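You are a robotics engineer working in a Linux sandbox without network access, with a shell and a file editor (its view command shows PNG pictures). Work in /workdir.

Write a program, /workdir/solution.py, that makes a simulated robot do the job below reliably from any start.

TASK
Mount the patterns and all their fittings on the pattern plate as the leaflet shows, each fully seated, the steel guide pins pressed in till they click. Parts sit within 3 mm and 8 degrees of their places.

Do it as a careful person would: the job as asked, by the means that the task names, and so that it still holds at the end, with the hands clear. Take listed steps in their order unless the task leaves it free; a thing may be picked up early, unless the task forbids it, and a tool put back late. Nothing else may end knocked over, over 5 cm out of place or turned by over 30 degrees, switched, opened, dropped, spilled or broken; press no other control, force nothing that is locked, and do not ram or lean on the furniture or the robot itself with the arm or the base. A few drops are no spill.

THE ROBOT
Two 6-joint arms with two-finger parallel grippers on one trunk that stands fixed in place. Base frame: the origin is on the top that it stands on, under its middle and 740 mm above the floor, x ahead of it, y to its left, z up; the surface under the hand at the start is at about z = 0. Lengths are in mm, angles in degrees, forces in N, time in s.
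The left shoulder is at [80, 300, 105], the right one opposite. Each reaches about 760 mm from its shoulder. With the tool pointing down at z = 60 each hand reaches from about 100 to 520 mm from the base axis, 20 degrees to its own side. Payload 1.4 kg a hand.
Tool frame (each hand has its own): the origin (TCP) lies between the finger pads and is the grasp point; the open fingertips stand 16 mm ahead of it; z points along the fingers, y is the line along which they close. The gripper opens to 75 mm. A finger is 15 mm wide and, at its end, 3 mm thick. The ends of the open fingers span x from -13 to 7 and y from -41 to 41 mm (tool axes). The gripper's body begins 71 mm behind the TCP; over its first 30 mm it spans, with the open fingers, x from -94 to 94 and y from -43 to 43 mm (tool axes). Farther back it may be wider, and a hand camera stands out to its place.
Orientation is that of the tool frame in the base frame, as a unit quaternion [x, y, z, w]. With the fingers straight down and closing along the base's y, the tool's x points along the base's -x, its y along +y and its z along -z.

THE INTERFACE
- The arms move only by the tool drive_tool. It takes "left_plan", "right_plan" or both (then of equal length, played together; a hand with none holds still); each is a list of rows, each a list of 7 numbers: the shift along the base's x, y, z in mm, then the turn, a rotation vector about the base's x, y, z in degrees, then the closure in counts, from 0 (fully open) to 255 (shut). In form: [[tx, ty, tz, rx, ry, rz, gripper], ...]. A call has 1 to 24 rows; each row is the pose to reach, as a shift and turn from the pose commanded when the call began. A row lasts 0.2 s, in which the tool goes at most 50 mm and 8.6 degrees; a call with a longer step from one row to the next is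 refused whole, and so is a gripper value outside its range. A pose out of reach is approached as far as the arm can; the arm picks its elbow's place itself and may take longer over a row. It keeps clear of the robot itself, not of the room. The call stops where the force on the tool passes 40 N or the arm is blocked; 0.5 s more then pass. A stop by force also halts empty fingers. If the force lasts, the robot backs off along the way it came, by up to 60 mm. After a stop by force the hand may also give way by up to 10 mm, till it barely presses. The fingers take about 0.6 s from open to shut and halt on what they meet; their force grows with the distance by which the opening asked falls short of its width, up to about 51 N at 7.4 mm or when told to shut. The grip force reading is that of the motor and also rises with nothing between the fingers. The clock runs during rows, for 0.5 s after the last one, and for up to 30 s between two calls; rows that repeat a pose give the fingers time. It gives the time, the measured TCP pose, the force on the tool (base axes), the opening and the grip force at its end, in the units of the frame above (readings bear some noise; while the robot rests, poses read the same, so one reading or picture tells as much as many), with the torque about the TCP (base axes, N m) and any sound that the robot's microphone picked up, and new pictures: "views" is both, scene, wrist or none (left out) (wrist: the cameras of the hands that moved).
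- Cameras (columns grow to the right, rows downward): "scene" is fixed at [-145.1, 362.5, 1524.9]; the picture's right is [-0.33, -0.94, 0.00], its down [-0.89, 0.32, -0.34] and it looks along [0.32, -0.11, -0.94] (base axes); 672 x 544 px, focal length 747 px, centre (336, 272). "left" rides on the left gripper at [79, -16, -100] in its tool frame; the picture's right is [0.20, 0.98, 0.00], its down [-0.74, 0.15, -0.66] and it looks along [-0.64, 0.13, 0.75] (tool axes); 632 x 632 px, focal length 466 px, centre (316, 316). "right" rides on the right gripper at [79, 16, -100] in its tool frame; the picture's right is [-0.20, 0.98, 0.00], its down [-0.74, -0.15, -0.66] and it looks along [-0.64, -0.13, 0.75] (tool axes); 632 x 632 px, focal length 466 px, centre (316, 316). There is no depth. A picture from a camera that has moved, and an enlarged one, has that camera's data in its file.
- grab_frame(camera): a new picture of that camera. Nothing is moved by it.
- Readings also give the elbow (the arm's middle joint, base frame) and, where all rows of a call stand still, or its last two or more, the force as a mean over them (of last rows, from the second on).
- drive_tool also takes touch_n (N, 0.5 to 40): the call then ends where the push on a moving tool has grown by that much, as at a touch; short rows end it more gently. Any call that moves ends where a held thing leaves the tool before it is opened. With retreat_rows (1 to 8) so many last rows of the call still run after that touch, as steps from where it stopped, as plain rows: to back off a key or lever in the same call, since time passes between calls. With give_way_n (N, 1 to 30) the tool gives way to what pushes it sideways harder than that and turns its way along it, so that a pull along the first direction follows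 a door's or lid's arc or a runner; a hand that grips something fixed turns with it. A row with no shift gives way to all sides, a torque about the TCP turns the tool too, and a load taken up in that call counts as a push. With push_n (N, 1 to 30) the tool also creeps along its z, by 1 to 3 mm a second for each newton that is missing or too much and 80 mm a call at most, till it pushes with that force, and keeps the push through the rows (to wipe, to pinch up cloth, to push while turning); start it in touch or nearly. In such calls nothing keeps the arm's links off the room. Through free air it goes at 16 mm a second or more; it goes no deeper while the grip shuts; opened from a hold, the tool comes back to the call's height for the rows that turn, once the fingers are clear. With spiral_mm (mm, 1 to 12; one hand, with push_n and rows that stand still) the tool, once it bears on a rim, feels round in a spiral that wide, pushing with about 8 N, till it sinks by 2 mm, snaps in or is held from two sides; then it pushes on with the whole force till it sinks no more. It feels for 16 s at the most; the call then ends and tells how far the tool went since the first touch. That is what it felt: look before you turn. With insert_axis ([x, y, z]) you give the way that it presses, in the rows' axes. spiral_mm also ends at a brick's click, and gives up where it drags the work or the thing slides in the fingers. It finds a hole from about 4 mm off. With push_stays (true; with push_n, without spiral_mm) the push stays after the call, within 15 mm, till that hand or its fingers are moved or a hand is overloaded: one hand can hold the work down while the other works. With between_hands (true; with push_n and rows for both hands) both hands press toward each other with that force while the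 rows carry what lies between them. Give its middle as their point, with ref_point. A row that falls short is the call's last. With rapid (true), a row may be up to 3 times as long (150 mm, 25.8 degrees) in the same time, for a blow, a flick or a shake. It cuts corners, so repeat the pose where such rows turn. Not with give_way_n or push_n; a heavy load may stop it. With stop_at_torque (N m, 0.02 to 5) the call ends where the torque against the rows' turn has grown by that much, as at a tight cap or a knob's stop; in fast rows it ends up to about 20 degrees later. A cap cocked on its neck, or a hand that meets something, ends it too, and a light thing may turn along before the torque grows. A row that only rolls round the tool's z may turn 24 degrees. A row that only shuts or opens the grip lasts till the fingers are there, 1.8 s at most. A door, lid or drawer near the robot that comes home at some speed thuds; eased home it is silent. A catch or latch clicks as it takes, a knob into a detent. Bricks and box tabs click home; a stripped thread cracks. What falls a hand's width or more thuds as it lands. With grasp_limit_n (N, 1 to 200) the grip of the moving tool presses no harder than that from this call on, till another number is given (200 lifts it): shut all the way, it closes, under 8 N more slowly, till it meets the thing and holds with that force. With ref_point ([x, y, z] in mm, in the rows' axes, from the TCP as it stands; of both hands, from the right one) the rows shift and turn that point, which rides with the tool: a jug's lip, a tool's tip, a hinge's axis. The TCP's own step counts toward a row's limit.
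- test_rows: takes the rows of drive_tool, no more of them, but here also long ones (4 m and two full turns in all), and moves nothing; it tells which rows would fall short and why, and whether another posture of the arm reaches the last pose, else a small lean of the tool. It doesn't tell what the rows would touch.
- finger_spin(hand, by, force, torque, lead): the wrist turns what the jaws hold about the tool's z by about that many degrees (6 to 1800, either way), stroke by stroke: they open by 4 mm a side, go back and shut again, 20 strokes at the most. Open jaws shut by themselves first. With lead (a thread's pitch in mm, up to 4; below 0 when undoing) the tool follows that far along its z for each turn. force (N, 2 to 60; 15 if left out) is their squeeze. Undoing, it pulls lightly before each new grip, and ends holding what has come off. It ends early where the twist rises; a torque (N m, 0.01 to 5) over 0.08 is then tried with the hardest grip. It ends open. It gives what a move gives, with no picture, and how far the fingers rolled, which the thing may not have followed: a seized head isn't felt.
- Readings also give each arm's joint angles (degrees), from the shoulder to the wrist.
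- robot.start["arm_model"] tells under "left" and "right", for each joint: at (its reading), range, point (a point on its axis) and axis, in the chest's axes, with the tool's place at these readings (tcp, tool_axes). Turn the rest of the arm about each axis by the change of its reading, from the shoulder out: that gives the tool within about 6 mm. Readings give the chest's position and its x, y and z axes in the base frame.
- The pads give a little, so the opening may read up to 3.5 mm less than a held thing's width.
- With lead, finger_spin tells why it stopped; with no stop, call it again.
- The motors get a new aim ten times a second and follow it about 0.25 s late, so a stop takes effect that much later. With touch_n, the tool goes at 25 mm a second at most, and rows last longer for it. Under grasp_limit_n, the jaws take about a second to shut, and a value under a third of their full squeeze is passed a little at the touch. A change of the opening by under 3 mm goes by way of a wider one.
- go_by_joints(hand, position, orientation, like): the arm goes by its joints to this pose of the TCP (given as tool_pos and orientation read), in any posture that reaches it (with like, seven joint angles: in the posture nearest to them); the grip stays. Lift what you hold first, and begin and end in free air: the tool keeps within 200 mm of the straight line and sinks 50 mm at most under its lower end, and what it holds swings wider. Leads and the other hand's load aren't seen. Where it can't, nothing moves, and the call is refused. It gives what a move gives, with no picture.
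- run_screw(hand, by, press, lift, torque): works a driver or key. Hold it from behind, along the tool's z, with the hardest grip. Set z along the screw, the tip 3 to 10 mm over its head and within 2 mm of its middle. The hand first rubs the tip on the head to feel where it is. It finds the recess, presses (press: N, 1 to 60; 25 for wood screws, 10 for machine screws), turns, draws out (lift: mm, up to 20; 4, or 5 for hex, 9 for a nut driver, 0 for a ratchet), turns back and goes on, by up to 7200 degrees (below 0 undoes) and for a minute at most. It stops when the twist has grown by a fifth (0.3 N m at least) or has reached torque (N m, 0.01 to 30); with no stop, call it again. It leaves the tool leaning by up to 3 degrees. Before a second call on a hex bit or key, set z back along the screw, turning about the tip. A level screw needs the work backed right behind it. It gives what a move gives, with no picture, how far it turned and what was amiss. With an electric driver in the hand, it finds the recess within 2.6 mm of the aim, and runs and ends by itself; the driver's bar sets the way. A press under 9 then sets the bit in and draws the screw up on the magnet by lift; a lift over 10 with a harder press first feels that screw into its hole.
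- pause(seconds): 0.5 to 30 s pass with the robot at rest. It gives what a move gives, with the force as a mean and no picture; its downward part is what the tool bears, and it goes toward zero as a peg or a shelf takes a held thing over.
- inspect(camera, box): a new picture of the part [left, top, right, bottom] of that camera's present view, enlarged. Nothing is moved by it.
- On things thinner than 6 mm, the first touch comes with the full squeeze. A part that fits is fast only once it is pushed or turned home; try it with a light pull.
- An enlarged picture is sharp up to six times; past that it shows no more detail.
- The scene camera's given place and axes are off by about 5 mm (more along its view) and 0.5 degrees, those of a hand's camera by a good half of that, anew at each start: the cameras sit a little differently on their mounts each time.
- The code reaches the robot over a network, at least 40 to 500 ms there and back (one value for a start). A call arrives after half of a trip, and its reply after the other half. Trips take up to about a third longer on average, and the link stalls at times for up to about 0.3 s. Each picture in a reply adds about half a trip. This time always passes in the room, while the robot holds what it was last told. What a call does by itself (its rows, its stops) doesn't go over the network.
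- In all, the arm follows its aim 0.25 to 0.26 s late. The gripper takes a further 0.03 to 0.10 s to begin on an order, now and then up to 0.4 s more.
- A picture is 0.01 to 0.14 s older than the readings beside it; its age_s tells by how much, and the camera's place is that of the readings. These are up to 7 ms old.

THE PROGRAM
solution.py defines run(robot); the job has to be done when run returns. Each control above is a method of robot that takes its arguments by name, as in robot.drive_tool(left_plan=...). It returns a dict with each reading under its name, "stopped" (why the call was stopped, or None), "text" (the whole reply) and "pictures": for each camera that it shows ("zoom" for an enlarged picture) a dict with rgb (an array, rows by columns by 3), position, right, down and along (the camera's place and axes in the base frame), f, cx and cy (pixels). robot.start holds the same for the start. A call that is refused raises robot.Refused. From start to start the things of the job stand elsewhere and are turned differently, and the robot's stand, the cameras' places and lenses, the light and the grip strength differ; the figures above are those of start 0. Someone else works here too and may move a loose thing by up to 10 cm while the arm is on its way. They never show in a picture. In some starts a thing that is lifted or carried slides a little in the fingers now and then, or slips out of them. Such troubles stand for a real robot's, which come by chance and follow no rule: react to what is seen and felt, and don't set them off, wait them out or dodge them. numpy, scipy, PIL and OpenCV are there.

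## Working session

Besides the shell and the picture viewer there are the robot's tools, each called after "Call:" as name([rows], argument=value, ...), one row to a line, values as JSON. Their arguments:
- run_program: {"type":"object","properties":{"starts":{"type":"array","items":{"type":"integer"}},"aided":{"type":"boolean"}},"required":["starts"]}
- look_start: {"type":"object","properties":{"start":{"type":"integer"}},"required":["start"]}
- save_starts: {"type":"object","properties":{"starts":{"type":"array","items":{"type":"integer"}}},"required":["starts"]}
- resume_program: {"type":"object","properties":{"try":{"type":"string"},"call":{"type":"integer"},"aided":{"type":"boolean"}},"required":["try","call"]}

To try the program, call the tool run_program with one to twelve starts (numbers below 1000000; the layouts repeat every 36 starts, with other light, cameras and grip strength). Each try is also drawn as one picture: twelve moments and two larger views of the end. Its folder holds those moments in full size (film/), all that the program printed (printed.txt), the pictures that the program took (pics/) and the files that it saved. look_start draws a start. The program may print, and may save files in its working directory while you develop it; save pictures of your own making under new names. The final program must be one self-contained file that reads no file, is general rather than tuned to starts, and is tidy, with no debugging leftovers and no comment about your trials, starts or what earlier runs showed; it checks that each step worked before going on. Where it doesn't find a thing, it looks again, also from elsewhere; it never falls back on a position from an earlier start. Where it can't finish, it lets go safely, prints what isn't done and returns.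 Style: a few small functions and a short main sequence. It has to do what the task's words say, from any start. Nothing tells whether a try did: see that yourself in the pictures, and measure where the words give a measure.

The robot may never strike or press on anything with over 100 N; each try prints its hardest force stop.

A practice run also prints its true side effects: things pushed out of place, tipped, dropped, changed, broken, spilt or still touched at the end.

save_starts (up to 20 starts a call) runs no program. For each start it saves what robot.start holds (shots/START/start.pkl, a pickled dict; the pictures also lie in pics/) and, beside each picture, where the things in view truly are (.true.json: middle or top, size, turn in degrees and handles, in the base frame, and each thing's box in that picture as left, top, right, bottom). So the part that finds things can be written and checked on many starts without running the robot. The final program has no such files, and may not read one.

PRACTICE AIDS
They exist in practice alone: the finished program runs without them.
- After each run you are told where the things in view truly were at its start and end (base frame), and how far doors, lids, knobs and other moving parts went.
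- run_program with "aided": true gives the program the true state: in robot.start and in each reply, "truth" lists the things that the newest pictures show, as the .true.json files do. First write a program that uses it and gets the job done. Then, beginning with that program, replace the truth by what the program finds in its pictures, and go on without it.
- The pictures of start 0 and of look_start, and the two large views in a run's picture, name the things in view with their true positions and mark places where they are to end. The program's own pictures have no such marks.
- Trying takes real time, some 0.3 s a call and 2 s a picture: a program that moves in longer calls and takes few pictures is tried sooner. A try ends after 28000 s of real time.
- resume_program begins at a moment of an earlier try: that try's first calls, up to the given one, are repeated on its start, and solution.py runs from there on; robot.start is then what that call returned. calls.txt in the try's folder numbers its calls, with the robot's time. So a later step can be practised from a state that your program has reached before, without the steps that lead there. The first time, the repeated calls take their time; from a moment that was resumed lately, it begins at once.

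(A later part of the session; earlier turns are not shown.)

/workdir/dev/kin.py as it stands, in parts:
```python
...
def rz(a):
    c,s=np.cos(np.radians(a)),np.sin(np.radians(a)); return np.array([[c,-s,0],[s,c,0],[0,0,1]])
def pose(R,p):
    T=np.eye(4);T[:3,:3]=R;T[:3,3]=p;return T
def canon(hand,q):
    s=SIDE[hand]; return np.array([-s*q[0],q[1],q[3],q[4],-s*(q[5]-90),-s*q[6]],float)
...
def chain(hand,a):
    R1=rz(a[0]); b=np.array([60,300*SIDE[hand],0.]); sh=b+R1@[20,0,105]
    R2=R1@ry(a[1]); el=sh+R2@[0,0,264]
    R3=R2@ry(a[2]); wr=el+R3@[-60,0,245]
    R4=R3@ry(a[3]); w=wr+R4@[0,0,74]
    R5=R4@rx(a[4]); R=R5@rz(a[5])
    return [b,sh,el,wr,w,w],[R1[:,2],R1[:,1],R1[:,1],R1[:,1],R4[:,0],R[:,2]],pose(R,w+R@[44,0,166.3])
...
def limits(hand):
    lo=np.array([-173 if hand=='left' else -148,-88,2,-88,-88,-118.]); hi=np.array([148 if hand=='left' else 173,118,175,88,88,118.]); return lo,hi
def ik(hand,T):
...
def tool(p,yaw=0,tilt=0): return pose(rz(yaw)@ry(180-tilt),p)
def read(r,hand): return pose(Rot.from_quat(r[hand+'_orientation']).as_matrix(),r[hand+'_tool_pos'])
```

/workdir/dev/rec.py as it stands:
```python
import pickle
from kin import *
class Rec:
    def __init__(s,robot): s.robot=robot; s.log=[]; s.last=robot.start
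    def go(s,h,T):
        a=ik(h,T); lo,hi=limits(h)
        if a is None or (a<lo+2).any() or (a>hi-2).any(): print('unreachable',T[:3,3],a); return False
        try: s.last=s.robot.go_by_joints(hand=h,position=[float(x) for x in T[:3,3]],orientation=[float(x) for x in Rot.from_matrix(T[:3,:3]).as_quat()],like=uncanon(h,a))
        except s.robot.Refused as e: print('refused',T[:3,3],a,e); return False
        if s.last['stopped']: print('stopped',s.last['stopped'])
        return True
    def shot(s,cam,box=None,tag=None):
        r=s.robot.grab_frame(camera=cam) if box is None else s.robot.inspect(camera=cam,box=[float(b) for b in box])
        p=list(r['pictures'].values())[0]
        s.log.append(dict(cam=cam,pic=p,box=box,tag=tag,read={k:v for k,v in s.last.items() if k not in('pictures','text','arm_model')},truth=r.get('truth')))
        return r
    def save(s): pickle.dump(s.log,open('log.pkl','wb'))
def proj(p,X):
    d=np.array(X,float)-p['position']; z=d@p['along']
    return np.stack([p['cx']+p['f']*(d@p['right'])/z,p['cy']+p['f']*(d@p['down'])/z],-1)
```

View /workdir/v/a.png

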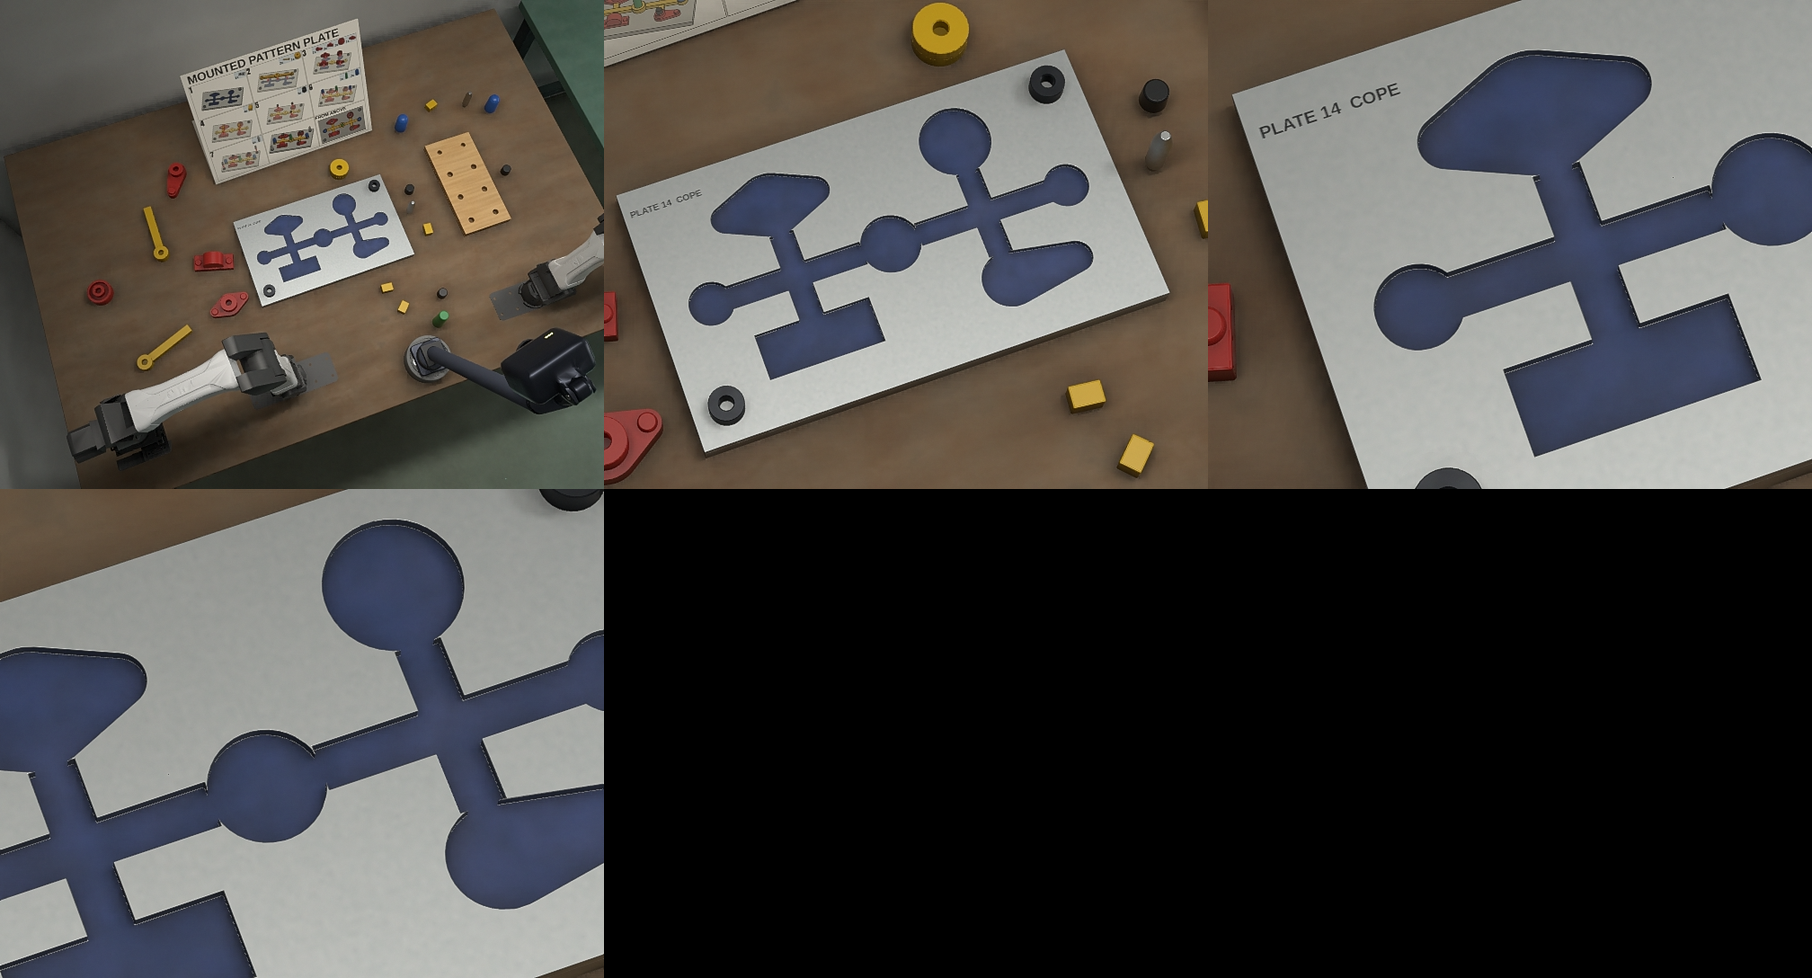

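View /workdir/v/b.png

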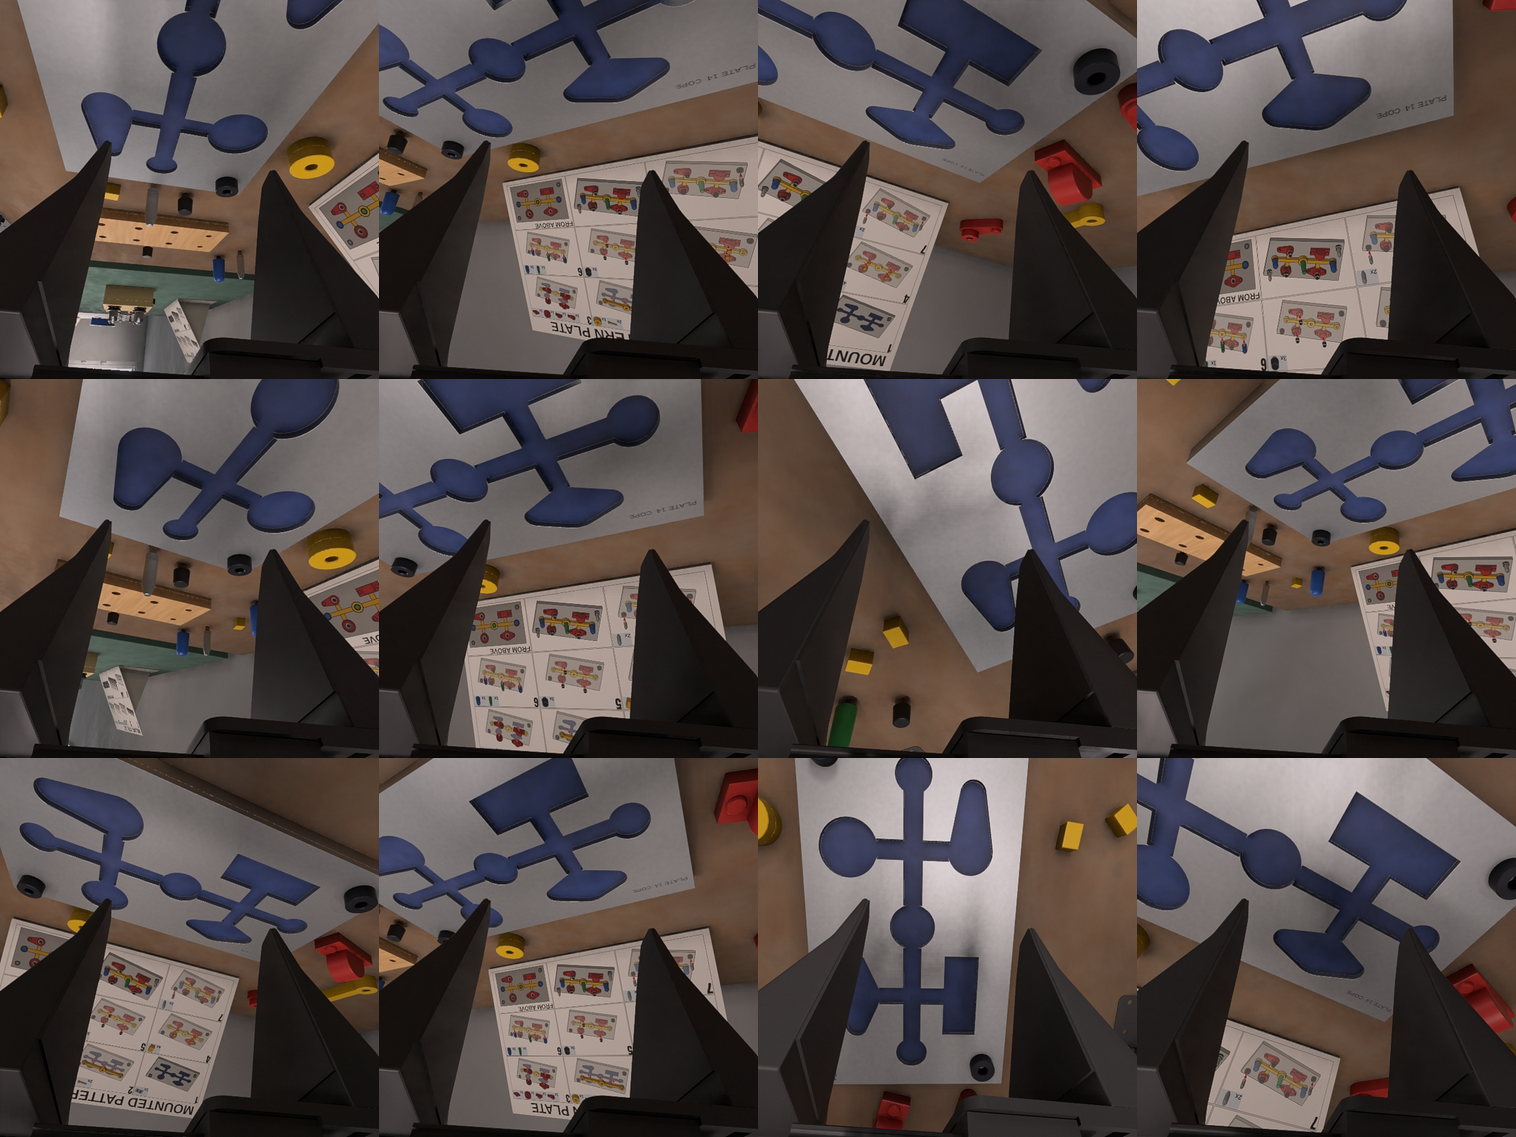

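```bash
cd /workdir; cat > dev/rect.py <<'E'
import sys; sys.path.insert(0,'/workdir/dev')
from rec import *
import cv2
def back(p,uv,z):
    uv=np.array(uv,float); d=p['along']+np.outer((uv[...,0]-p['cx']).ravel()/p['f'],p['right'])+np.outer((uv[...,1]-p['cy']).ravel()/p['f'],p['down'])
    return p['position']+d*((z-p['position'][2])/d[:,2])[:,None]
def rectify(p,c,yaw,z,W,H,s):
    u,v=np.meshgrid((np.arange(int(W*s))+.5)/s-W/2,H/2-(np.arange(int(H*s))+.5)/s)
    X=np.stack([u,v,0*u],-1)@rz(yaw).T+[c[0],c[1],z]
    uv=(proj(p,X)-.5).astype(np.float32)
    return cv2.remap(p['rgb'],uv[...,0],uv[...,1],cv2.INTER_CUBIC)
def grid(im,W,H,s,step=10):
    im=im.copy(); o=im.copy()
    for x in range(-int(W/2//step)*step,int(W/2)+1,step):
        cv2.line(o,(int((x+W/2)*s),0),(int((x+W/2)*s),im.shape[0]),(255,0,0) if x%50==0 else (0,255,0),1)
    for y in range(-int(H/2//step)*step,int(H/2)+1,step):
        cv2.line(o,(0,int((H/2-y)*s)),(im.shape[1],int((H/2-y)*s)),(255,0,0) if y%50==0 else (0,255,0),1)
    return cv2.addWeighted(im,.7,o,.3,0)
def save(f,im): cv2.imwrite(f,im[...,::-1])
E
python3 - <<'E'
import sys; sys.path.insert(0,'dev')
from rect import *
L=pickle.load(open('runs/006_start0/log.pkl','rb'))
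p=L[1]['pic']
C=back(p,[[14.5,216.5],[511.5,55.5],[628,326],[112.5,502.5]],18)
print(C,[np.linalg.norm(C[i]-C[i-1]) for i in range(4)])
c=C.mean(0); d=C[1]+C[2]-C[0]-C[3]; yaw=np.degrees(np.arctan2(d[1],d[0])); print(c,yaw)
ims=[rectify(l['pic'],c,yaw,18,400,240,4).astype(float) for l in L[1:7]]
im=ims[0]
for i in ims[1:]:
    m=cv2.erode((i.sum(-1)>0).astype(np.uint8),np.ones((7,7)))>0; im[m]=i[m]
save('v/a.png',grid(im.astype(np.uint8),400,240,4))
E
```

```text
[[469.77780505 319.49495037  18.        ]
 [468.81008253 -59.33994916  18.        ]
 [248.46773681 -58.74955341  18.        ]
 [248.68798274 319.8526134   18.        ]] [np.float64(221.09011161720667), np.float64(378.8361355385943), np.float64(220.3431366868537), np.float64(378.60223087179253)]
[358.93590178 130.3145153   18.        ] -90.0898629417092
```

View /workdir/v/a.png

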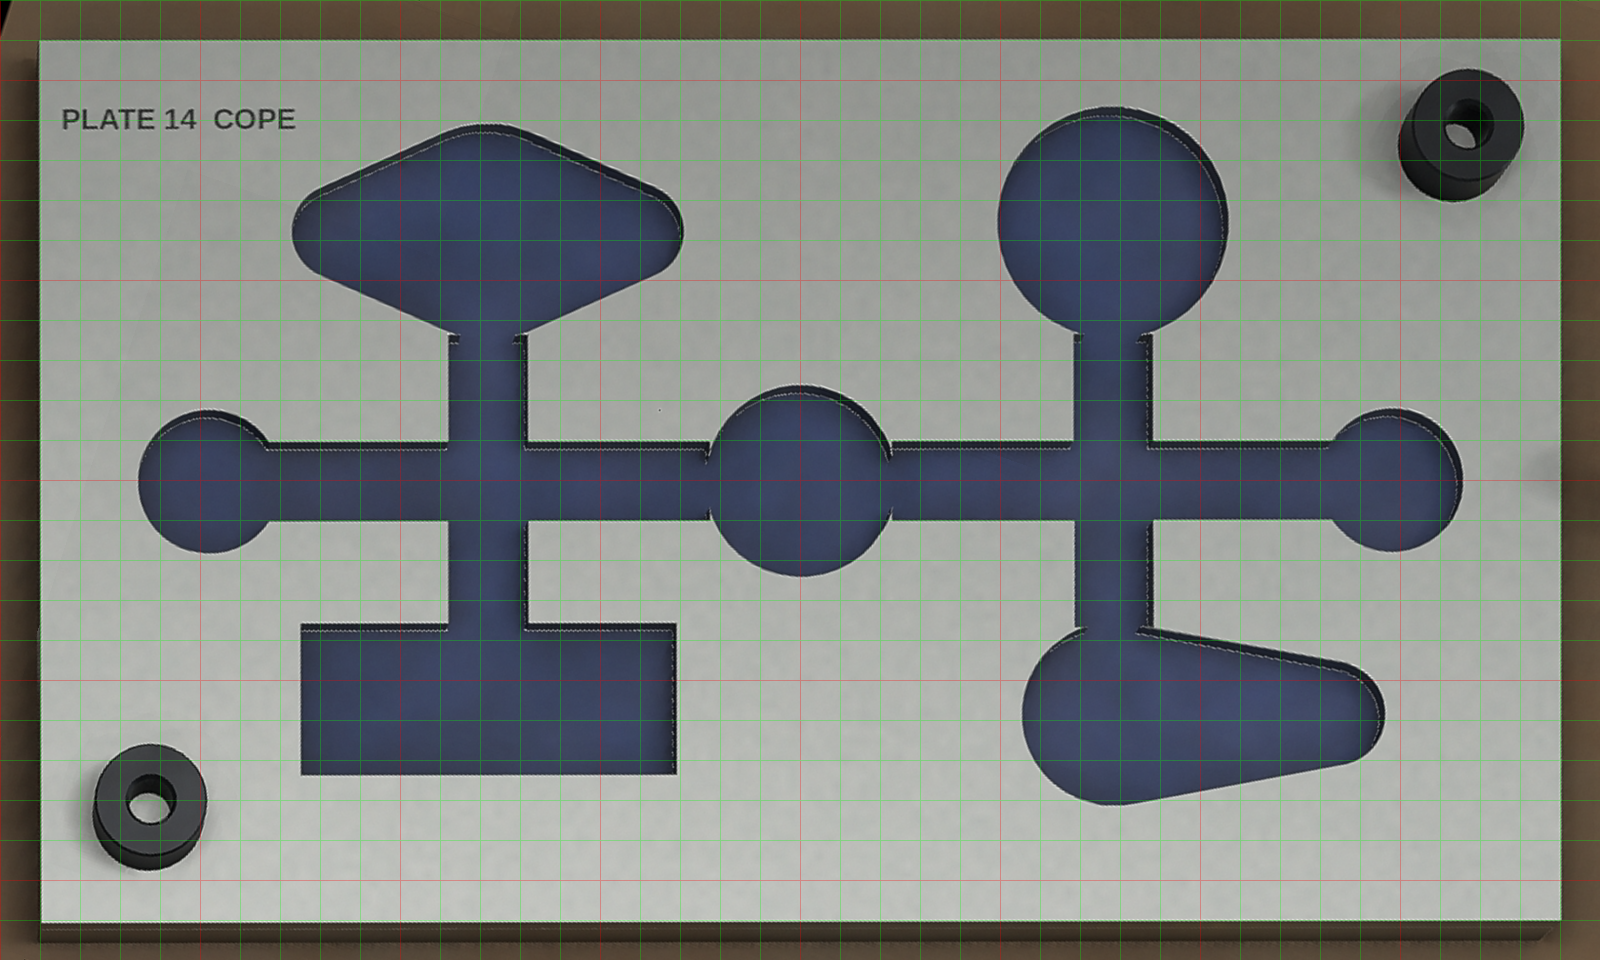

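```bash
cd /workdir; cat > dev/plate0.py <<'E'
import sys; sys.path.insert(0,'/workdir/dev')
from rect import *
from scipy.ndimage import map_coordinates, gaussian_filter1d
np.set_printoptions(precision=2,suppress=True,linewidth=200)
def hull(circles,step=1.0):
    a=np.radians(np.arange(0,360,1.0)); P=np.concatenate([np.c_[x+r*np.cos(a),y+r*np.sin(a)] for x,y,r in circles])
    return cv2.convexHull(P.astype(np.float32))[:,0].astype(float)
def rect(x,y,w,h): return np.array([[x-w/2,y-h/2],[x+w/2,y-h/2],[x+w/2,y+h/2],[x-w/2,y+h/2]])
def sample(poly,step):
    Q=np.vstack([poly,poly[:1]]); d=np.linalg.norm(np.diff(Q,axis=0),axis=1); s=np.r_[0,np.cumsum(d)]
    t=np.arange(step/2,s[-1],step); i=np.searchsorted(s,t)-1; T=(Q[i+1]-Q[i])/d[i,None]
    return Q[i]+T*(t-s[i])[:,None],T
def shapes(g=0.85,v=None):
    v=v or dict(fl=62,wh=64,be=-55,le=-58.5,ru=148)
    S=[hull([(0,0,23+g)]),hull([(148,0,17+g)]),hull([(-148,0,17+g)]),rect(86,0,124+2*g,18+2*g),rect(-86,0,124+2*g,18+2*g),
       hull([(-78,62,26+g),(-115,62,11+g),(-41,62,11+g)]),hull([(78,64,28+g)]),rect(-78,-55,92+2*g,36+2*g),hull([(78,-58.5,22+g),(133,-58.5,12+g)])]
    return S+[rect(a*78,b*22.8,18+2*g,26+2*g) for a in(-1,1) for b in(-1,1)]
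def outline(step=3):
    S=shapes(); P=[];T=[];K=[]
    for k,s in enumerate(S):
        p,t=sample(s,step); ok=np.ones(len(p),bool)
        for j,o in enumerate(S):
            if j!=k: ok&=np.array([cv2.pointPolygonTest(o.astype(np.float32),tuple(x),True)<-2.5 for x in p])
        P.append(p[ok]);T.append(t[ok]);K+= [k]*ok.sum()
    p,t=sample(rect(0,0,380,220),step*2); P.append(p);T.append(-t);K+=[-1]*len(p)
    P=np.vstack(P);T=np.vstack(T); return np.c_[P,0*P[:,0]],np.c_[T,0*T[:,0]],np.array(K)
def campose(p): 
    R=np.array([p['right'],p['down'],p['along']]).T; U,_,V=np.linalg.svd(R); return pose(U@V,p['position'])
def expm(d): return pose(Rot.from_rotvec(d[3:]).as_matrix(),d[:3])
def pj(p,X): return np.c_[p['cx']+p['f']*X[:,0]/X[:,2],p['cy']+p['f']*X[:,1]/X[:,2]]
def fitplate(p,M,valid,P,T,K,sched=(60,40,25,15,8,5,3,3)):
    rgb=p['rgb'].astype(np.float32); g=np.log(rgb[...,1]+10); bl=np.log(rgb[...,2]+10)-np.log(rgb[...,0]+10)
    for w in sched:
        X=P@M[:3,:3].T+M[:3,3]; Tc=T@M[:3,:3].T; uv=pj(p,X); t=pj(p,X+.1*Tc)-uv; t/=np.linalg.norm(t,axis=1)[:,None]
        n=np.c_[-t[:,1],t[:,0]]
        s=np.arange(-w-2,w+2.01,.5); Q=uv[:,None]+n[:,None]*s[None,:,None]-.5
        ok=(map_coordinates(valid,[Q[...,1],Q[...,0]],order=0)[:,len(s)//2-4:len(s)//2+5].min(1)>0)&(X[:,2]>20)
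        img=-cv2.GaussianBlur(np.clip(bl,.1,.4),(0,0),1.5) if w>5 else np.exp(g)
        if w>5: ok&=K>=0
        pr=map_coordinates(img,[Q[...,1],Q[...,0]],order=1,mode='nearest'); d=gaussian_filter1d(pr,1.6,axis=1,order=1)
        d[:,:4]=0;d[:,-4:]=0
        i=np.argmax(d*np.exp(-(s/w)**2/2),1).clip(1,len(s)-2); r=np.arange(len(i)); a,b,c=d[r,i-1],d[r,i],d[r,i+1]
        e=s[i]+.5*np.clip(.5*(a-c)/(a-2*b+c-1e-9),-1,1); ok&=b>(0.008 if w>5 else 2)
        J=p['f']/X[:,2:]*np.c_[n,-(n*X[:,:2]).sum(1)/X[:,2]]; J=np.c_[J,np.cross(X,J)]
        x=np.zeros(6)
        for sc in (w,w/2,w/4,max(w/8,.3),max(w/8,.3)):
            W=ok/(1+((e-J@x)/sc)**2)**2; H=J.T@(J*W[:,None]); Pr=np.diag([1e-2]*3+[1e3]*3)*(w/3)**2*(1 if w>5 else 0.01)
            x=np.linalg.solve(H+Pr,J.T@(W*e))
        M=expm(x)@M
    res=e-J@x
    return M,res,ok,uv,H,n
E
python3 - <<'E'
import sys; sys.path.insert(0,'dev')
from plate0 import *
L=pickle.load(open('runs/006_start0/log.pkl','rb'))
P,T,K=outline()
cal=[l for l in L if l['tag']=='cal']
mx=np.percentile([l['pic']['rgb'].max(-1) for l in cal],85,axis=0)
valid=cv2.erode((mx>85).astype(np.uint8),np.ones((9,9))); save('v/valid.png',np.dstack([valid*255]*3))
W=pose(rz(-90),[359,130,20]); out=[]; ims=[]
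for l in cal:
    p=l['pic']; C=campose(p); M,res,ok,uv,H,n=fitplate(p,np.linalg.inv(C)@W,valid,P,T,K)
    Ct=W@np.linalg.inv(M); good=ok&(abs(res)<1)
    print(ok.sum(),good.sum(),round(res[good].std(),2),Ct[:3,3]-C[:3,3],Rot.from_matrix(Ct[:3,:3]@C[:3,:3].T).as_rotvec(degrees=True),canon('left',l['read']['left_joint angles']))
    out.append((l['read'],C,M,H,good.sum()/ok.sum(),res,good))
    im=p['rgb'].copy()
    for q,gd in zip(uv[ok],good[ok]): cv2.circle(im,(int(q[0]),int(q[1])),2,(0,255,0) if gd else (255,0,0),-1)
    ims.append(cv2.resize(im,None,fx=.4,fy=.4,interpolation=cv2.INTER_AREA))
pickle.dump(out,open('v/cal0.pkl','wb'))
save('v/a.png',np.vstack([np.hstack(ims[i:i+6]) for i in range(0,24,6)]))
E
```

```text
374 372 0.27 [ 1.23  4.93 -9.27] [-2.41 -2.07  1.4 ] [-27.8  10.5  89.   72.2  14.8  60.7]
428 422 0.22 [ 6.94  4.71 -8.04] [-2.2  -2.75  0.85] [-13.1  -9.4 108.   59.3  11.7  26.8]
396 370 0.34 [ 8.35  5.58 -5.35] [-3.1  -2.26  1.14] [-26.4 -13.3 111.9  65.3 -13.3 -39.1]
308 308 0.23 [  4.31   6.02 -11.96] [-2.17 -2.82  1.49] [-14.7  20.9  73.2  83.6   0.4  17.2]
330 328 0.27 [ 0.84  1.88 -9.64] [-2.52 -1.56  1.06] [-37.9   5.6  98.4  60.9  10.8  34.7]
404 373 0.25 [ 5.64  5.1  -9.97] [-2.22 -2.84  0.99] [-12.1  -2.  103.4  65.2   5.4  22.3]
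332 296 0.26 [ -3.96  10.02 -13.32] [-3.28 -1.36  1.69] [-50.2   4.  103.2  75.2 -12.5  77.2]
467 464 0.29 [ 3.49 -0.04 -8.94] [-2.74 -1.65  0.62] [-36.1 -16.2 108.3  64.2   5.9  13.6]
629 610 0.29 [ 4.65  1.16 -5.47] [-3.41 -0.53  1.21] [-54.9 -10.6 105.1  74.7 -20.3 -61.4]
560 532 0.32 [ 5.57  4.53 -9.78] [-2.07 -2.88  1.39] [ -9.6 -13.9 105.2  73.7   8.2  28.1]
594 564 0.28 [ 3.21 12.42 -0.46] [-2.32 -2.45  1.33] [-16.1   4.1  93.7  78.9  27.1 -97.3]
436 383 0.24 [ 5.83  6.79 -9.4 ] [-2.38 -2.75  1.86] [-20.3  15.8  85.5  82.6   3.3 -36.1]
241 147 0.41 [-4.41  8.28 -7.1 ] [-1.8  -5.96  1.55] [-10.5  21.9  84.2  79.1   4.9 -43.6]
487 465 0.24 [ 2.41  4.74 -6.6 ] [-1.78 -2.89  1.37] [-9.9  9.1 84.4 81.7 22.  77. ]
660 626 0.29 [ 4.99  1.8  -9.81] [-2.75 -2.18  1.1 ] [-26.2 -20.9 109.5  73.9   2.4   6.4]
462 438 0.23 [ 6.04  3.37 -9.09] [-2.83 -1.93  1.39] [-30.8  11.4  75.8  82.9  -2.9 -16.3]
249 238 0.43 [ 7.07 14.08 -2.55] [-2.2  -3.29  1.59] [ -4.2  17.5  81.3  82.2   2.5 -64.1]
480 444 0.31 [ 3.34 12.86  0.97] [-2.45 -2.25  1.28] [ -21.4    9.5  105.4   57.2   21.7 -109.9]
240 134 0.48 [ 8.15 -3.58  0.49] [0.1  0.11 1.63] [-31.5  24.2  74.5  74.3   3.6  26. ]
430 373 0.26 [-2.46  8.97 -9.14] [-2.74 -2.54  1.46] [-26.7  -2.6 110.7  71.8  -0.1  99.2]
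404 393 0.25 [ -0.11   4.   -10.86] [-2.44 -1.92  1.37] [-34.1   4.2  95.8  74.2   7.8  54.6]
313 311 0.28 [ 0.78  2.41 -8.99] [-2.51 -1.39  1.08] [-39.5   4.3  99.3  60.7  14.5  42.1]
360 334 0.37 [ 9.33  8.85 -1.02] [-2.98 -2.06  1.58] [-27.6  19.2  78.5  82.1 -11.5 -90. ]
469 451 0.26 [ 5.87 10.09 -2.27] [-2.56 -2.27  1.47] [-25.7  18.3  87.3  74.7   5.5 -89.3]
494 453 0.27 [ 7.91  4.8  -4.33] [-3.23 -1.34  1.56] [-42.   16.8  77.9  81.7 -15.1 -75.1]
585 573 0.3 [ 3.9   0.07 -6.2 ] [-3.27 -0.41  1.15] [-56.2   2.2  89.6  76.  -16.8 -53.9]
503 462 0.22 [ 7.89  6.85 -3.25] [-3.26 -1.48  1.56] [-42.2  17.   83.6  79.3 -14.7 -90.1]
350 312 0.25 [ 6.23 13.81  0.33] [-2.34 -2.76  1.63] [-14.8  13.9  92.9  71.9   8.1 -99.6]
411 357 0.21 [ 8.16  9.33 -3.96] [-2.65 -2.46  1.77] [-21.3   8.8  88.6  82.   -1.6 -66.6]
565 525 0.22 [ 2.67  3.28 -9.77] [-2.16 -2.67  1.13] [-17.3  -6.9 103.6  72.9  12.8  50.4]
489 462 0.34 [ 6.52  4.28 -5.89] [-3.27 -0.95  1.29] [-49.   10.1  96.6  64.6 -16.6 -62.1]
473 464 0.24 [ 3.11  2.42 -9.34] [-2.41 -2.26  1.09] [-25.1  -5.4 102.9  66.4  12.9  38.4]
535 523 0.27 [ 7.48  8.25 -2.83] [-3.06 -1.54  1.7 ] [-39.1  18.5  80.6  80.8  -0.3 -92. ]
428 376 0.27 [  4.91   5.18 -10.86] [-2.41 -2.65  1.28] [-18.8   2.2 101.3  69.3  -0.   -0.4]
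444 434 0.25 [  1.43   1.1  -11.9 ] [-2.86 -1.33  1.22] [-43.3  12.5  77.   83.    0.2  -0. ]
352 347 0.26 [ 1.46  1.36 -9.45] [-2.6  -1.49  0.87] [-38.9  -3.5 109.6  54.7   9.7  26.2]
513 479 0.34 [ 6.25  3.82 -6.89] [-3.15 -1.29  1.42] [-42.7   6.8  93.5  71.9  -9.6 -50.5]
433 376 0.26 [ 2.22 11.92 -2.19] [-1.85 -2.91  1.53] [ -7.    6.9 106.3  71.4  29.9 -80.2]
542 483 0.21 [  2.24   6.35 -10.49] [-2.07 -2.96  1.53] [-11.    0.2  99.6  74.7   9.   55.3]
544 515 0.24 [ 1.68  4.48 -8.07] [-2.02 -2.76  1.49] [-15.1  -5.1 102.4  74.8  19.2  67.6]
```

```bash
cd /workdir; cat > dev/calfit.py <<'E'
import sys; sys.path.insert(0,'/workdir/dev')
from plate0 import *
from scipy.optimize import least_squares
def logm(T): return np.r_[T[:3,3],Rot.from_matrix(T[:3,:3]).as_rotvec()]
def grav(hand,a):
    pts,ax,T=chain(hand,a)
    ms=[(1,(pts[1]+pts[2])/2,1.47),(2,(pts[2]+pts[3])/2,1.0),(3,(pts[3]+pts[4])/2,.45),(4,pts[4],.4),(5,pts[4]+T[:3,:3]@[10,0,70],.7)]
    return np.array([sum(ax[j]@np.cross(c-pts[j],[0,0,-9.81*m]) for k,c,m in ms if k>=j)/1000 for j in range(6)])
if __name__=='__main__':
  D=[d for d in pickle.load(open('v/cal0.pkl','rb'))]
  h='left'; X0=np.linalg.inv(read(D[0][0],h))@D[0][1]
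  A=np.array([ik(h,d[1]@np.linalg.inv(X0)) for d in D]); G=np.array([grav(h,a) for a in A]); dirs=np.sign(np.diff(np.vstack([A[:1],A]),axis=0))
  print(G.min(0),G.max(0))
  good=[i for i,d in enumerate(D) if d[4]>.8]
  def run(name,use):
    def unpack(x): return dict(off=x[:6],k=x[6:12],b=x[12:18],d=x[18:24],cam=x[24:30],pl=x[30:34],base=x[34:37],sc=x[37:43])
    def err(x,i):
        u=unpack(x); a=A[i]+u['off']+u['k']*G[i]+u['b']*np.tanh(G[i]/.05)+u['d']*dirs[i]+u['sc']*(A[i]-A.mean(0))/100
        C=pose(Rot.from_rotvec(np.radians(u['base'])).as_matrix(),[0,0,0])@fk(h,a)@X0@expm(u['cam']*[1,1,1,.01745,.01745,.01745])
        W=pose(rz(-90+u['pl'][3]),np.array([359,130,20])+u['pl'][:3])
        return logm(np.linalg.inv(C)@W@np.linalg.inv(D[i][2]))
    sig=np.r_[[3]*6,np.array([.001,.5,.5,1,1,1])*('k' in use)+1e-4,[1*('b' in use)+1e-4]*6,[1*('d' in use)+1e-4]*6,[3,3,3,.5,.5,.5],[5,5,3,.5],[.5*('base' in use)+1e-4]*3,[1*('sc' in use)+1e-4]*6]
    f=lambda x: np.r_[np.concatenate([err(x,i)*[1,1,1,250,250,250] for i in good])/.4,x/sig]
    r=least_squares(f,np.zeros(43),x_scale=sig,loss='soft_l1',f_scale=2); E=np.array([err(r.x,i) for i in good])*[1,1,1,57.3,57.3,57.3]
    print(name,'rms',E.std(0),'med',np.median(abs(E),0)); print('   ',{k:v for k,v in unpack(r.x).items() if abs(v).max()>.005}); return E
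  run('off',[]); run('k',['k']); run('kb',['k','b']); run('kd',['k','d']); run('ksc',['k','sc']); run('kbase',['k','base']); E=run('all',['k','b','d','base','sc']); print(np.c_[E,A[good]])
E
python3 dev/calfit.py
```

```text
[ 0.    2.18  4.89 -0.18 -0.3  -0.  ] [0.   8.63 5.53 0.52 0.17 0.  ]
off rms [0.59 1.04 0.63 0.18 0.14 0.18] med [0.34 0.59 0.36 0.13 0.09 0.11]
    {'off': array([ 0.95, -0.33,  0.94, -3.9 ,  1.34, -0.83]), 'cam': array([-1.01, -2.04,  4.88,  0.13,  0.07,  0.1 ]), 'pl': array([ 5.39, -9.28, -1.27,  0.19])}
k rms [0.58 1.05 0.61 0.17 0.13 0.17] med [0.34 0.6  0.43 0.11 0.09 0.1 ]
    {'off': array([ 0.97, -0.57, -0.81, -3.95,  1.35, -0.8 ]), 'k': array([ 0.  ,  0.04,  0.35,  0.16, -0.04, -0.02]), 'cam': array([-0.93, -2.39,  5.36,  0.13,  0.07,  0.1 ]), 'pl': array([ 5.41, -9.18, -2.  ,  0.19])}
kb rms [0.59 1.06 0.6  0.17 0.13 0.17] med [0.32 0.59 0.41 0.1  0.09 0.1 ]
    {'off': array([ 0.98, -0.5 , -0.67, -3.99,  1.35, -0.8 ]), 'k': array([ 0.  ,  0.04,  0.34, -0.05, -0.22, -0.01]), 'b': array([-0.  , -0.06, -0.07,  0.08,  0.03, -0.3 ]), 'cam': array([-0.92, -2.38,  5.35,  0.12,  0.07,  0.1 ]), 'pl': array([ 5.42, -9.15, -2.11,  0.19])}
kd rms [0.55 0.99 0.52 0.17 0.1  0.16] med [0.28 0.53 0.33 0.11 0.07 0.09]
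    {'off': array([ 0.95, -0.41, -2.51, -3.97,  1.33, -0.83]), 'k': array([ 0.  ,  0.02,  0.68,  0.07, -0.26, -0.01]), 'd': array([-0.05,  0.  , -0.14, -0.06, -0.06, -0.02]), 'cam': array([-0.95, -2.1 ,  5.13,  0.12,  0.06,  0.09]), 'pl': array([ 5.57, -9.32, -1.76,  0.19])}
ksc rms [0.57 1.02 0.62 0.16 0.13 0.16] med [0.29 0.62 0.41 0.1  0.09 0.11]
    {'off': array([ 0.98, -1.03, -0.43, -4.16,  1.34, -0.81]), 'k': array([ 0.  ,  0.09,  0.34,  0.37, -0.27, -0.01]), 'cam': array([-0.97, -2.4 ,  5.42,  0.11,  0.06,  0.1 ]), 'pl': array([ 4.91, -8.88, -2.8 ,  0.19]), 'sc': array([ 0.28, -0.92, -0.53,  0.08, -0.19,  0.05])}
kbase rms [0.37 0.42 0.36 0.07 0.09 0.08] med [0.27 0.2  0.26 0.04 0.05 0.07]
    {'off': array([ 0.87, -0.03,  0.72, -3.98,  2.08, -1.07]), 'k': array([-0.  ,  0.04,  0.1 ,  0.26,  1.33, -0.02]), 'cam': array([-0.81, -2.87,  5.97,  0.21,  0.09,  0.1 ]), 'pl': array([  0.8 , -11.1 ,   0.49,   0.36]), 'base': array([ 0.3 , -1.11,  0.15])}
all rms [0.38 0.39 0.26 0.06 0.08 0.07] med [0.2  0.23 0.16 0.03 0.06 0.04]
    {'off': array([ 0.87, -0.01,  0.52, -4.01,  2.05, -1.06]), 'k': array([-0.  ,  0.04,  0.13,  0.18,  0.21, -0.  ]), 'b': array([-0.  , -0.  ,  0.06,  0.06,  0.06, -0.03]), 'd': array([-0.07, -0.01, -0.01, -0.02, -0.03, -0.01]), 'cam': array([-0.83, -3.1 ,  6.28,  0.16,  0.08,  0.09]), 'pl': array([  0.92, -11.1 ,  -0.03,   0.36]), 'base': array([ 0.29, -1.11,  0.15]), 'sc': array([ 0.22, -0.02,  0.05,  0.24, -0.47,  0.03])}
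[[   0.7    -0.46   -0.8    -0.04    0.04   -0.09  -27.76   10.49   89.03   72.22   14.81   60.76]
 [   0.85   -0.05    0.3    -0.06    0.08   -0.    -13.     -9.71  108.24   59.5    11.85   26.58]
 [   0.02    0.14    0.06    0.02    0.11   -0.06  -26.72  -13.62  112.11   65.25  -13.46  -39.42]
 [  -0.22   -0.15    0.12    0.05    0.02    0.05  -14.7    20.64   73.4    83.44    0.4    17.13]
 [  -0.66    0.31    0.03    0.03   -0.07    0.06  -37.88    5.44   98.59   60.86   10.86   35.03]
 [  -0.19    0.14    0.1     0.04   -0.07    0.05  -12.05   -2.32  103.65   65.16    5.43   22.46]
 [  -0.21    0.27   -0.16   -0.06   -0.03   -0.02  -50.16    4.15  102.93   75.26  -12.4    77.24]
 [   0.02   -0.34    0.26   -0.03   -0.06   -0.01  -36.14  -16.71  108.69   64.08    5.93   13.54]
 [   0.2     0.1     0.1     0.03    0.06   -0.01  -55.4   -10.73  105.19   74.77  -20.46  -61.78]
 [  -0.09    0.02   -0.2     0.06    0.27   -0.2    -9.72  -14.31  105.51   73.52    8.21   28.25]
 [   0.05    0.36    0.15    0.08   -0.09    0.13  -16.62    3.87   93.59   78.85   26.85  -97.85]
 [  -0.54   -0.84    0.09   -0.13   -0.02   -0.01  -20.3    15.47   85.7    82.69    3.32  -36.27]
 [  -0.01    0.55    0.31    0.     -0.02    0.03   -9.65    9.14   84.37   81.67   22.07   77.13]
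 [  -0.19   -0.14   -0.01    0.01    0.04   -0.1   -26.18  -21.24  109.63   73.92    2.45    6.4 ]
 [   0.08   -0.14    0.19   -0.02    0.06   -0.06  -30.93   11.05   76.17   82.68   -2.94  -16.41]
 [   0.75    1.2     0.12    0.21   -0.08   -0.01   -4.45   17.17   81.61   82.05    2.35  -64.4 ]
 [   0.36   -0.45   -0.23   -0.01   -0.07    0.06  -21.69    9.4   105.26   57.35   21.47 -110.14]
 [   0.16   -0.01    0.15   -0.04   -0.08    0.04  -26.63   -2.42  110.42   71.95   -0.02   99.24]
 [   0.37    0.45   -0.14    0.13   -0.07    0.04  -33.87    4.09   95.92   74.19    8.17   54.33]
 [   0.24    0.17   -0.44    0.03   -0.05   -0.08  -39.4     4.22   99.38   60.67   14.58   42.17]
 [  -1.02   -0.18   -0.47   -0.01    0.17    0.17  -27.92   19.06   78.58   82.14  -11.67  -90.35]
 [   0.57   -0.53   -0.17   -0.07   -0.08    0.1   -26.     18.27   87.27   74.83    5.36  -89.6 ]
 [  -0.14   -0.42   -0.14   -0.02    0.04    0.01  -42.38   16.7    77.96   81.7   -15.3   -75.45]
 [  -0.08   -0.13   -0.4     0.01    0.     -0.02  -56.55    1.98   89.82   75.97  -17.02  -54.26]
 [  -0.1     0.23    0.52   -0.      0.04   -0.02  -42.6    16.95   83.63   79.34  -14.87  -90.4 ]
 [  -0.61    0.36    0.17   -0.02    0.01   -0.11  -15.1    13.77   92.9    71.92    7.88  -99.91]
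 [  -0.13    0.39    0.03    0.02    0.1     0.02  -21.79    8.67   88.69   82.01   -1.68  -67.01]
 [  -0.13    0.23    0.29    0.     -0.06    0.06  -17.2    -7.01  103.67   72.89   12.87   50.44]
 [   0.3    -0.21    0.31   -0.07   -0.     -0.02  -49.3     9.91   96.81   64.64  -16.82  -62.43]
 [   0.16   -0.22   -0.02   -0.04    0.08   -0.04  -24.88   -5.59  103.15   66.36   12.99   38.55]
 [  -0.14    0.51    0.09    0.08   -0.01   -0.04  -39.44   18.36   80.61   80.83   -0.38  -92.28]
 [  -0.22   -0.31    0.02   -0.05   -0.02    0.05  -18.89    1.81  101.54   69.23   -0.12   -0.48]
 [  -0.39   -0.68   -0.24   -0.05   -0.19    0.08  -43.37   12.2    77.27   82.89    0.09   -0.08]
 [  -0.09   -0.05   -0.13    0.01    0.01   -0.    -38.85   -3.65  109.82   54.68    9.71   26.25]
 [   0.1     0.01    0.25   -0.02    0.04   -0.05  -42.97    6.56   93.77   71.85   -9.7   -50.76]
 [   0.14   -0.42    0.2    -0.     -0.02    0.04   -7.29    6.69  106.34   71.46   29.75  -80.44]
 [   0.31    0.19   -0.33    0.01   -0.02   -0.02  -10.94    0.05   99.65   74.66    9.08   55.38]
 [  -0.22    0.19   -0.14   -0.      0.05   -0.02  -14.97   -5.11  102.45   74.84   19.26   67.68]]
```

```bash
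cd /workdir; cat > solution.py <<'E'
import sys, time, pickle, os; sys.path.insert(0,'/workdir/dev')
from kin import *
from rec import *
np.set_printoptions(precision=2,suppress=True,linewidth=200)
def fingers(R,robot,h,T):
    R.go(h,T)
    for g in [0,60,120,180,230,255]:
        R.last=robot.drive_tool(**{h+'_plan':[[0,0,0,0,0,0,g]]*3}); print(h,g,R.last[h+'_grip_width'],R.last[h+'_finger_force'])
        R.shot(h,tag='fing'); R.shot(h,[150,190,490,530],tag='fingz')
    robot.drive_tool(**{h+'_plan':[[0,0,0,0,0,0,0]]*3})
def run(robot):
    R=Rec(robot); sc=robot.start['pictures']['scene']
    fingers(R,robot,'left',tool([300,230,75],-60,-15))
    R.go('left',tool([300,250,150],0,0))
    R.go('left',tool([60,560,150],90))
    rng=np.random.default_rng(1); n=0; h='right'
    while n<24:
        yaw=rng.uniform(-60,170); tilt=rng.uniform(-35,20)
        look=np.array([rng.uniform(300,400),rng.uniform(0,200),10]); T=tool([0,0,0],yaw,tilt)
        d=T[:3,:3]@np.array([-.45,-0.07,.88]); c=look-d*rng.uniform(230,380); p=c-T[:3,:3]@[79,16,-100]
        T[:3,3]=p; a=ik(h,T); lo,hi=limits(h)
        if a is None or (a<lo+4).any() or (a>hi-4).any() or p[2]<125 or p[0]>460 or p[0]<200 or c[2]<180: continue
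        if R.go(h,T): R.shot(h,tag='cal'); n+=1
    R.go(h,tool([310,20,140],75,0))
    fingers(R,robot,h,tool([310,20,70],75,-10))
    R.save()
E
```

```text
(no output)
```

Call:
run_program(starts=[0])

```text
start 0: the program ran to its end; ended at 68 s after 89 calls; force stops 0; side effects: none; picture: runs/007_start0/film.png
truly, at the start (base frame, mm): flange pattern middle [271.0, 380.0, 17.0], turned 100.0 degrees; wheel pattern middle [398.0, 654.0, 16.0], turned 43.0 degrees; bearing pattern middle [381.0, 383.0, 25.0], turned 74.0 degrees; lever pattern middle [616.0, 411.0, 16.0], turned 152.0 degrees; sprue base middle [509.0, 19.0, 13.0], turned 135.0 degrees; runner bar middle [224.0, 547.0, 12.0], turned 110.0 degrees; runner bar middle [496.0, 494.0, 12.0], turned -180.0 degrees; gate block middle [289.0, -127.0, 9.0], turned -97.0 degrees; gate block middle [131.0, 3.0, 9.0], turned -137.0 degrees; gate block middle [601.0, -269.0, 9.0], turned -162.0 degrees; gate block middle [187.0, 21.0, 9.0], turned 173.0 degrees; core print middle [366.0, -368.0, 16.0], turned -62.0 degrees; core print middle [129.0, -93.0, 16.0], turned -13.0 degrees; core print middle [398.0, -123.0, 16.0], turned -45.0 degrees; riser pin middle [568.0, -170.0, 31.0], turned -110.0 degrees; riser pin middle [543.0, -409.0, 31.0], turned -20.0 degrees
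truly, at the end (base frame, mm): flange pattern middle [271.0, 380.0, 17.0], turned 100.0 degrees; wheel pattern middle [398.0, 654.0, 16.0], turned 43.0 degrees; bearing pattern middle [381.0, 383.0, 25.0], turned 74.0 degrees; lever pattern middle [616.0, 411.0, 16.0], turned 152.0 degrees; sprue base middle [509.0, 19.0, 13.0], turned 135.0 degrees; runner bar middle [224.0, 547.0, 12.0], turned 110.0 degrees; runner bar middle [496.0, 494.0, 12.0], turned -180.0 degrees; gate block middle [289.0, -127.0, 9.0], turned -97.0 degrees; gate block middle [131.0, 3.0, 9.0], turned -137.0 degrees; gate block middle [601.0, -269.0, 9.0], turned -162.0 degrees; gate block middle [187.0, 21.0, 9.0], turned 173.0 degrees; core print middle [129.0, -93.0, 16.0], turned -13.0 degrees; core print middle [398.0, -123.0, 16.0], turned -45.0 degrees; riser pin middle [568.0, -170.0, 31.0], turned -110.0 degrees; riser pin middle [543.0, -409.0, 31.0], turned -20.0 degrees; sprue pin middle [71.0, -59.0, 41.0], turned -89.0 degrees
left 0 75.1 0.1
left 60 57.1 0.0
left 120 39.7 0.0
left 180 21.9 0.0
left 230 8.0 0.1
left 255 0.0 39.1
unreachable [310.  20. 140.] [ 54.21  47.15  34.29  98.55  -0.   -20.79]
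unreachable [310.  20.  70.] [ 55.42  55.34  38.38  95.71   3.34 -19.31]
right 0 75.1 0.1
right 60 57.2 0.1
right 120 40.2 0.0
right 180 22.1 0.1
right 230 8.3 0.1
right 255 0.1 39.2
```

```bash
cd /workdir; d=$(ls -d runs/* | tail -1); python3 - <<E
import sys; sys.path.insert(0,'dev')
from rect import *
L=pickle.load(open('$d/log.pkl','rb'))
ims=[(255*(l['pic']['rgb']/255)**.6).astype(np.uint8) for l in L if l['tag']=='fing']
ims=[cv2.resize(i,None,fx=.7,fy=.7,interpolation=cv2.INTER_AREA) for i in ims]
save('v/a.png',np.vstack([np.hstack([ims[k] for k in (0,2,3,5)]),np.hstack([ims[k+6] for k in (0,2,3,5)])]))
E
```

```text
(no output)
```

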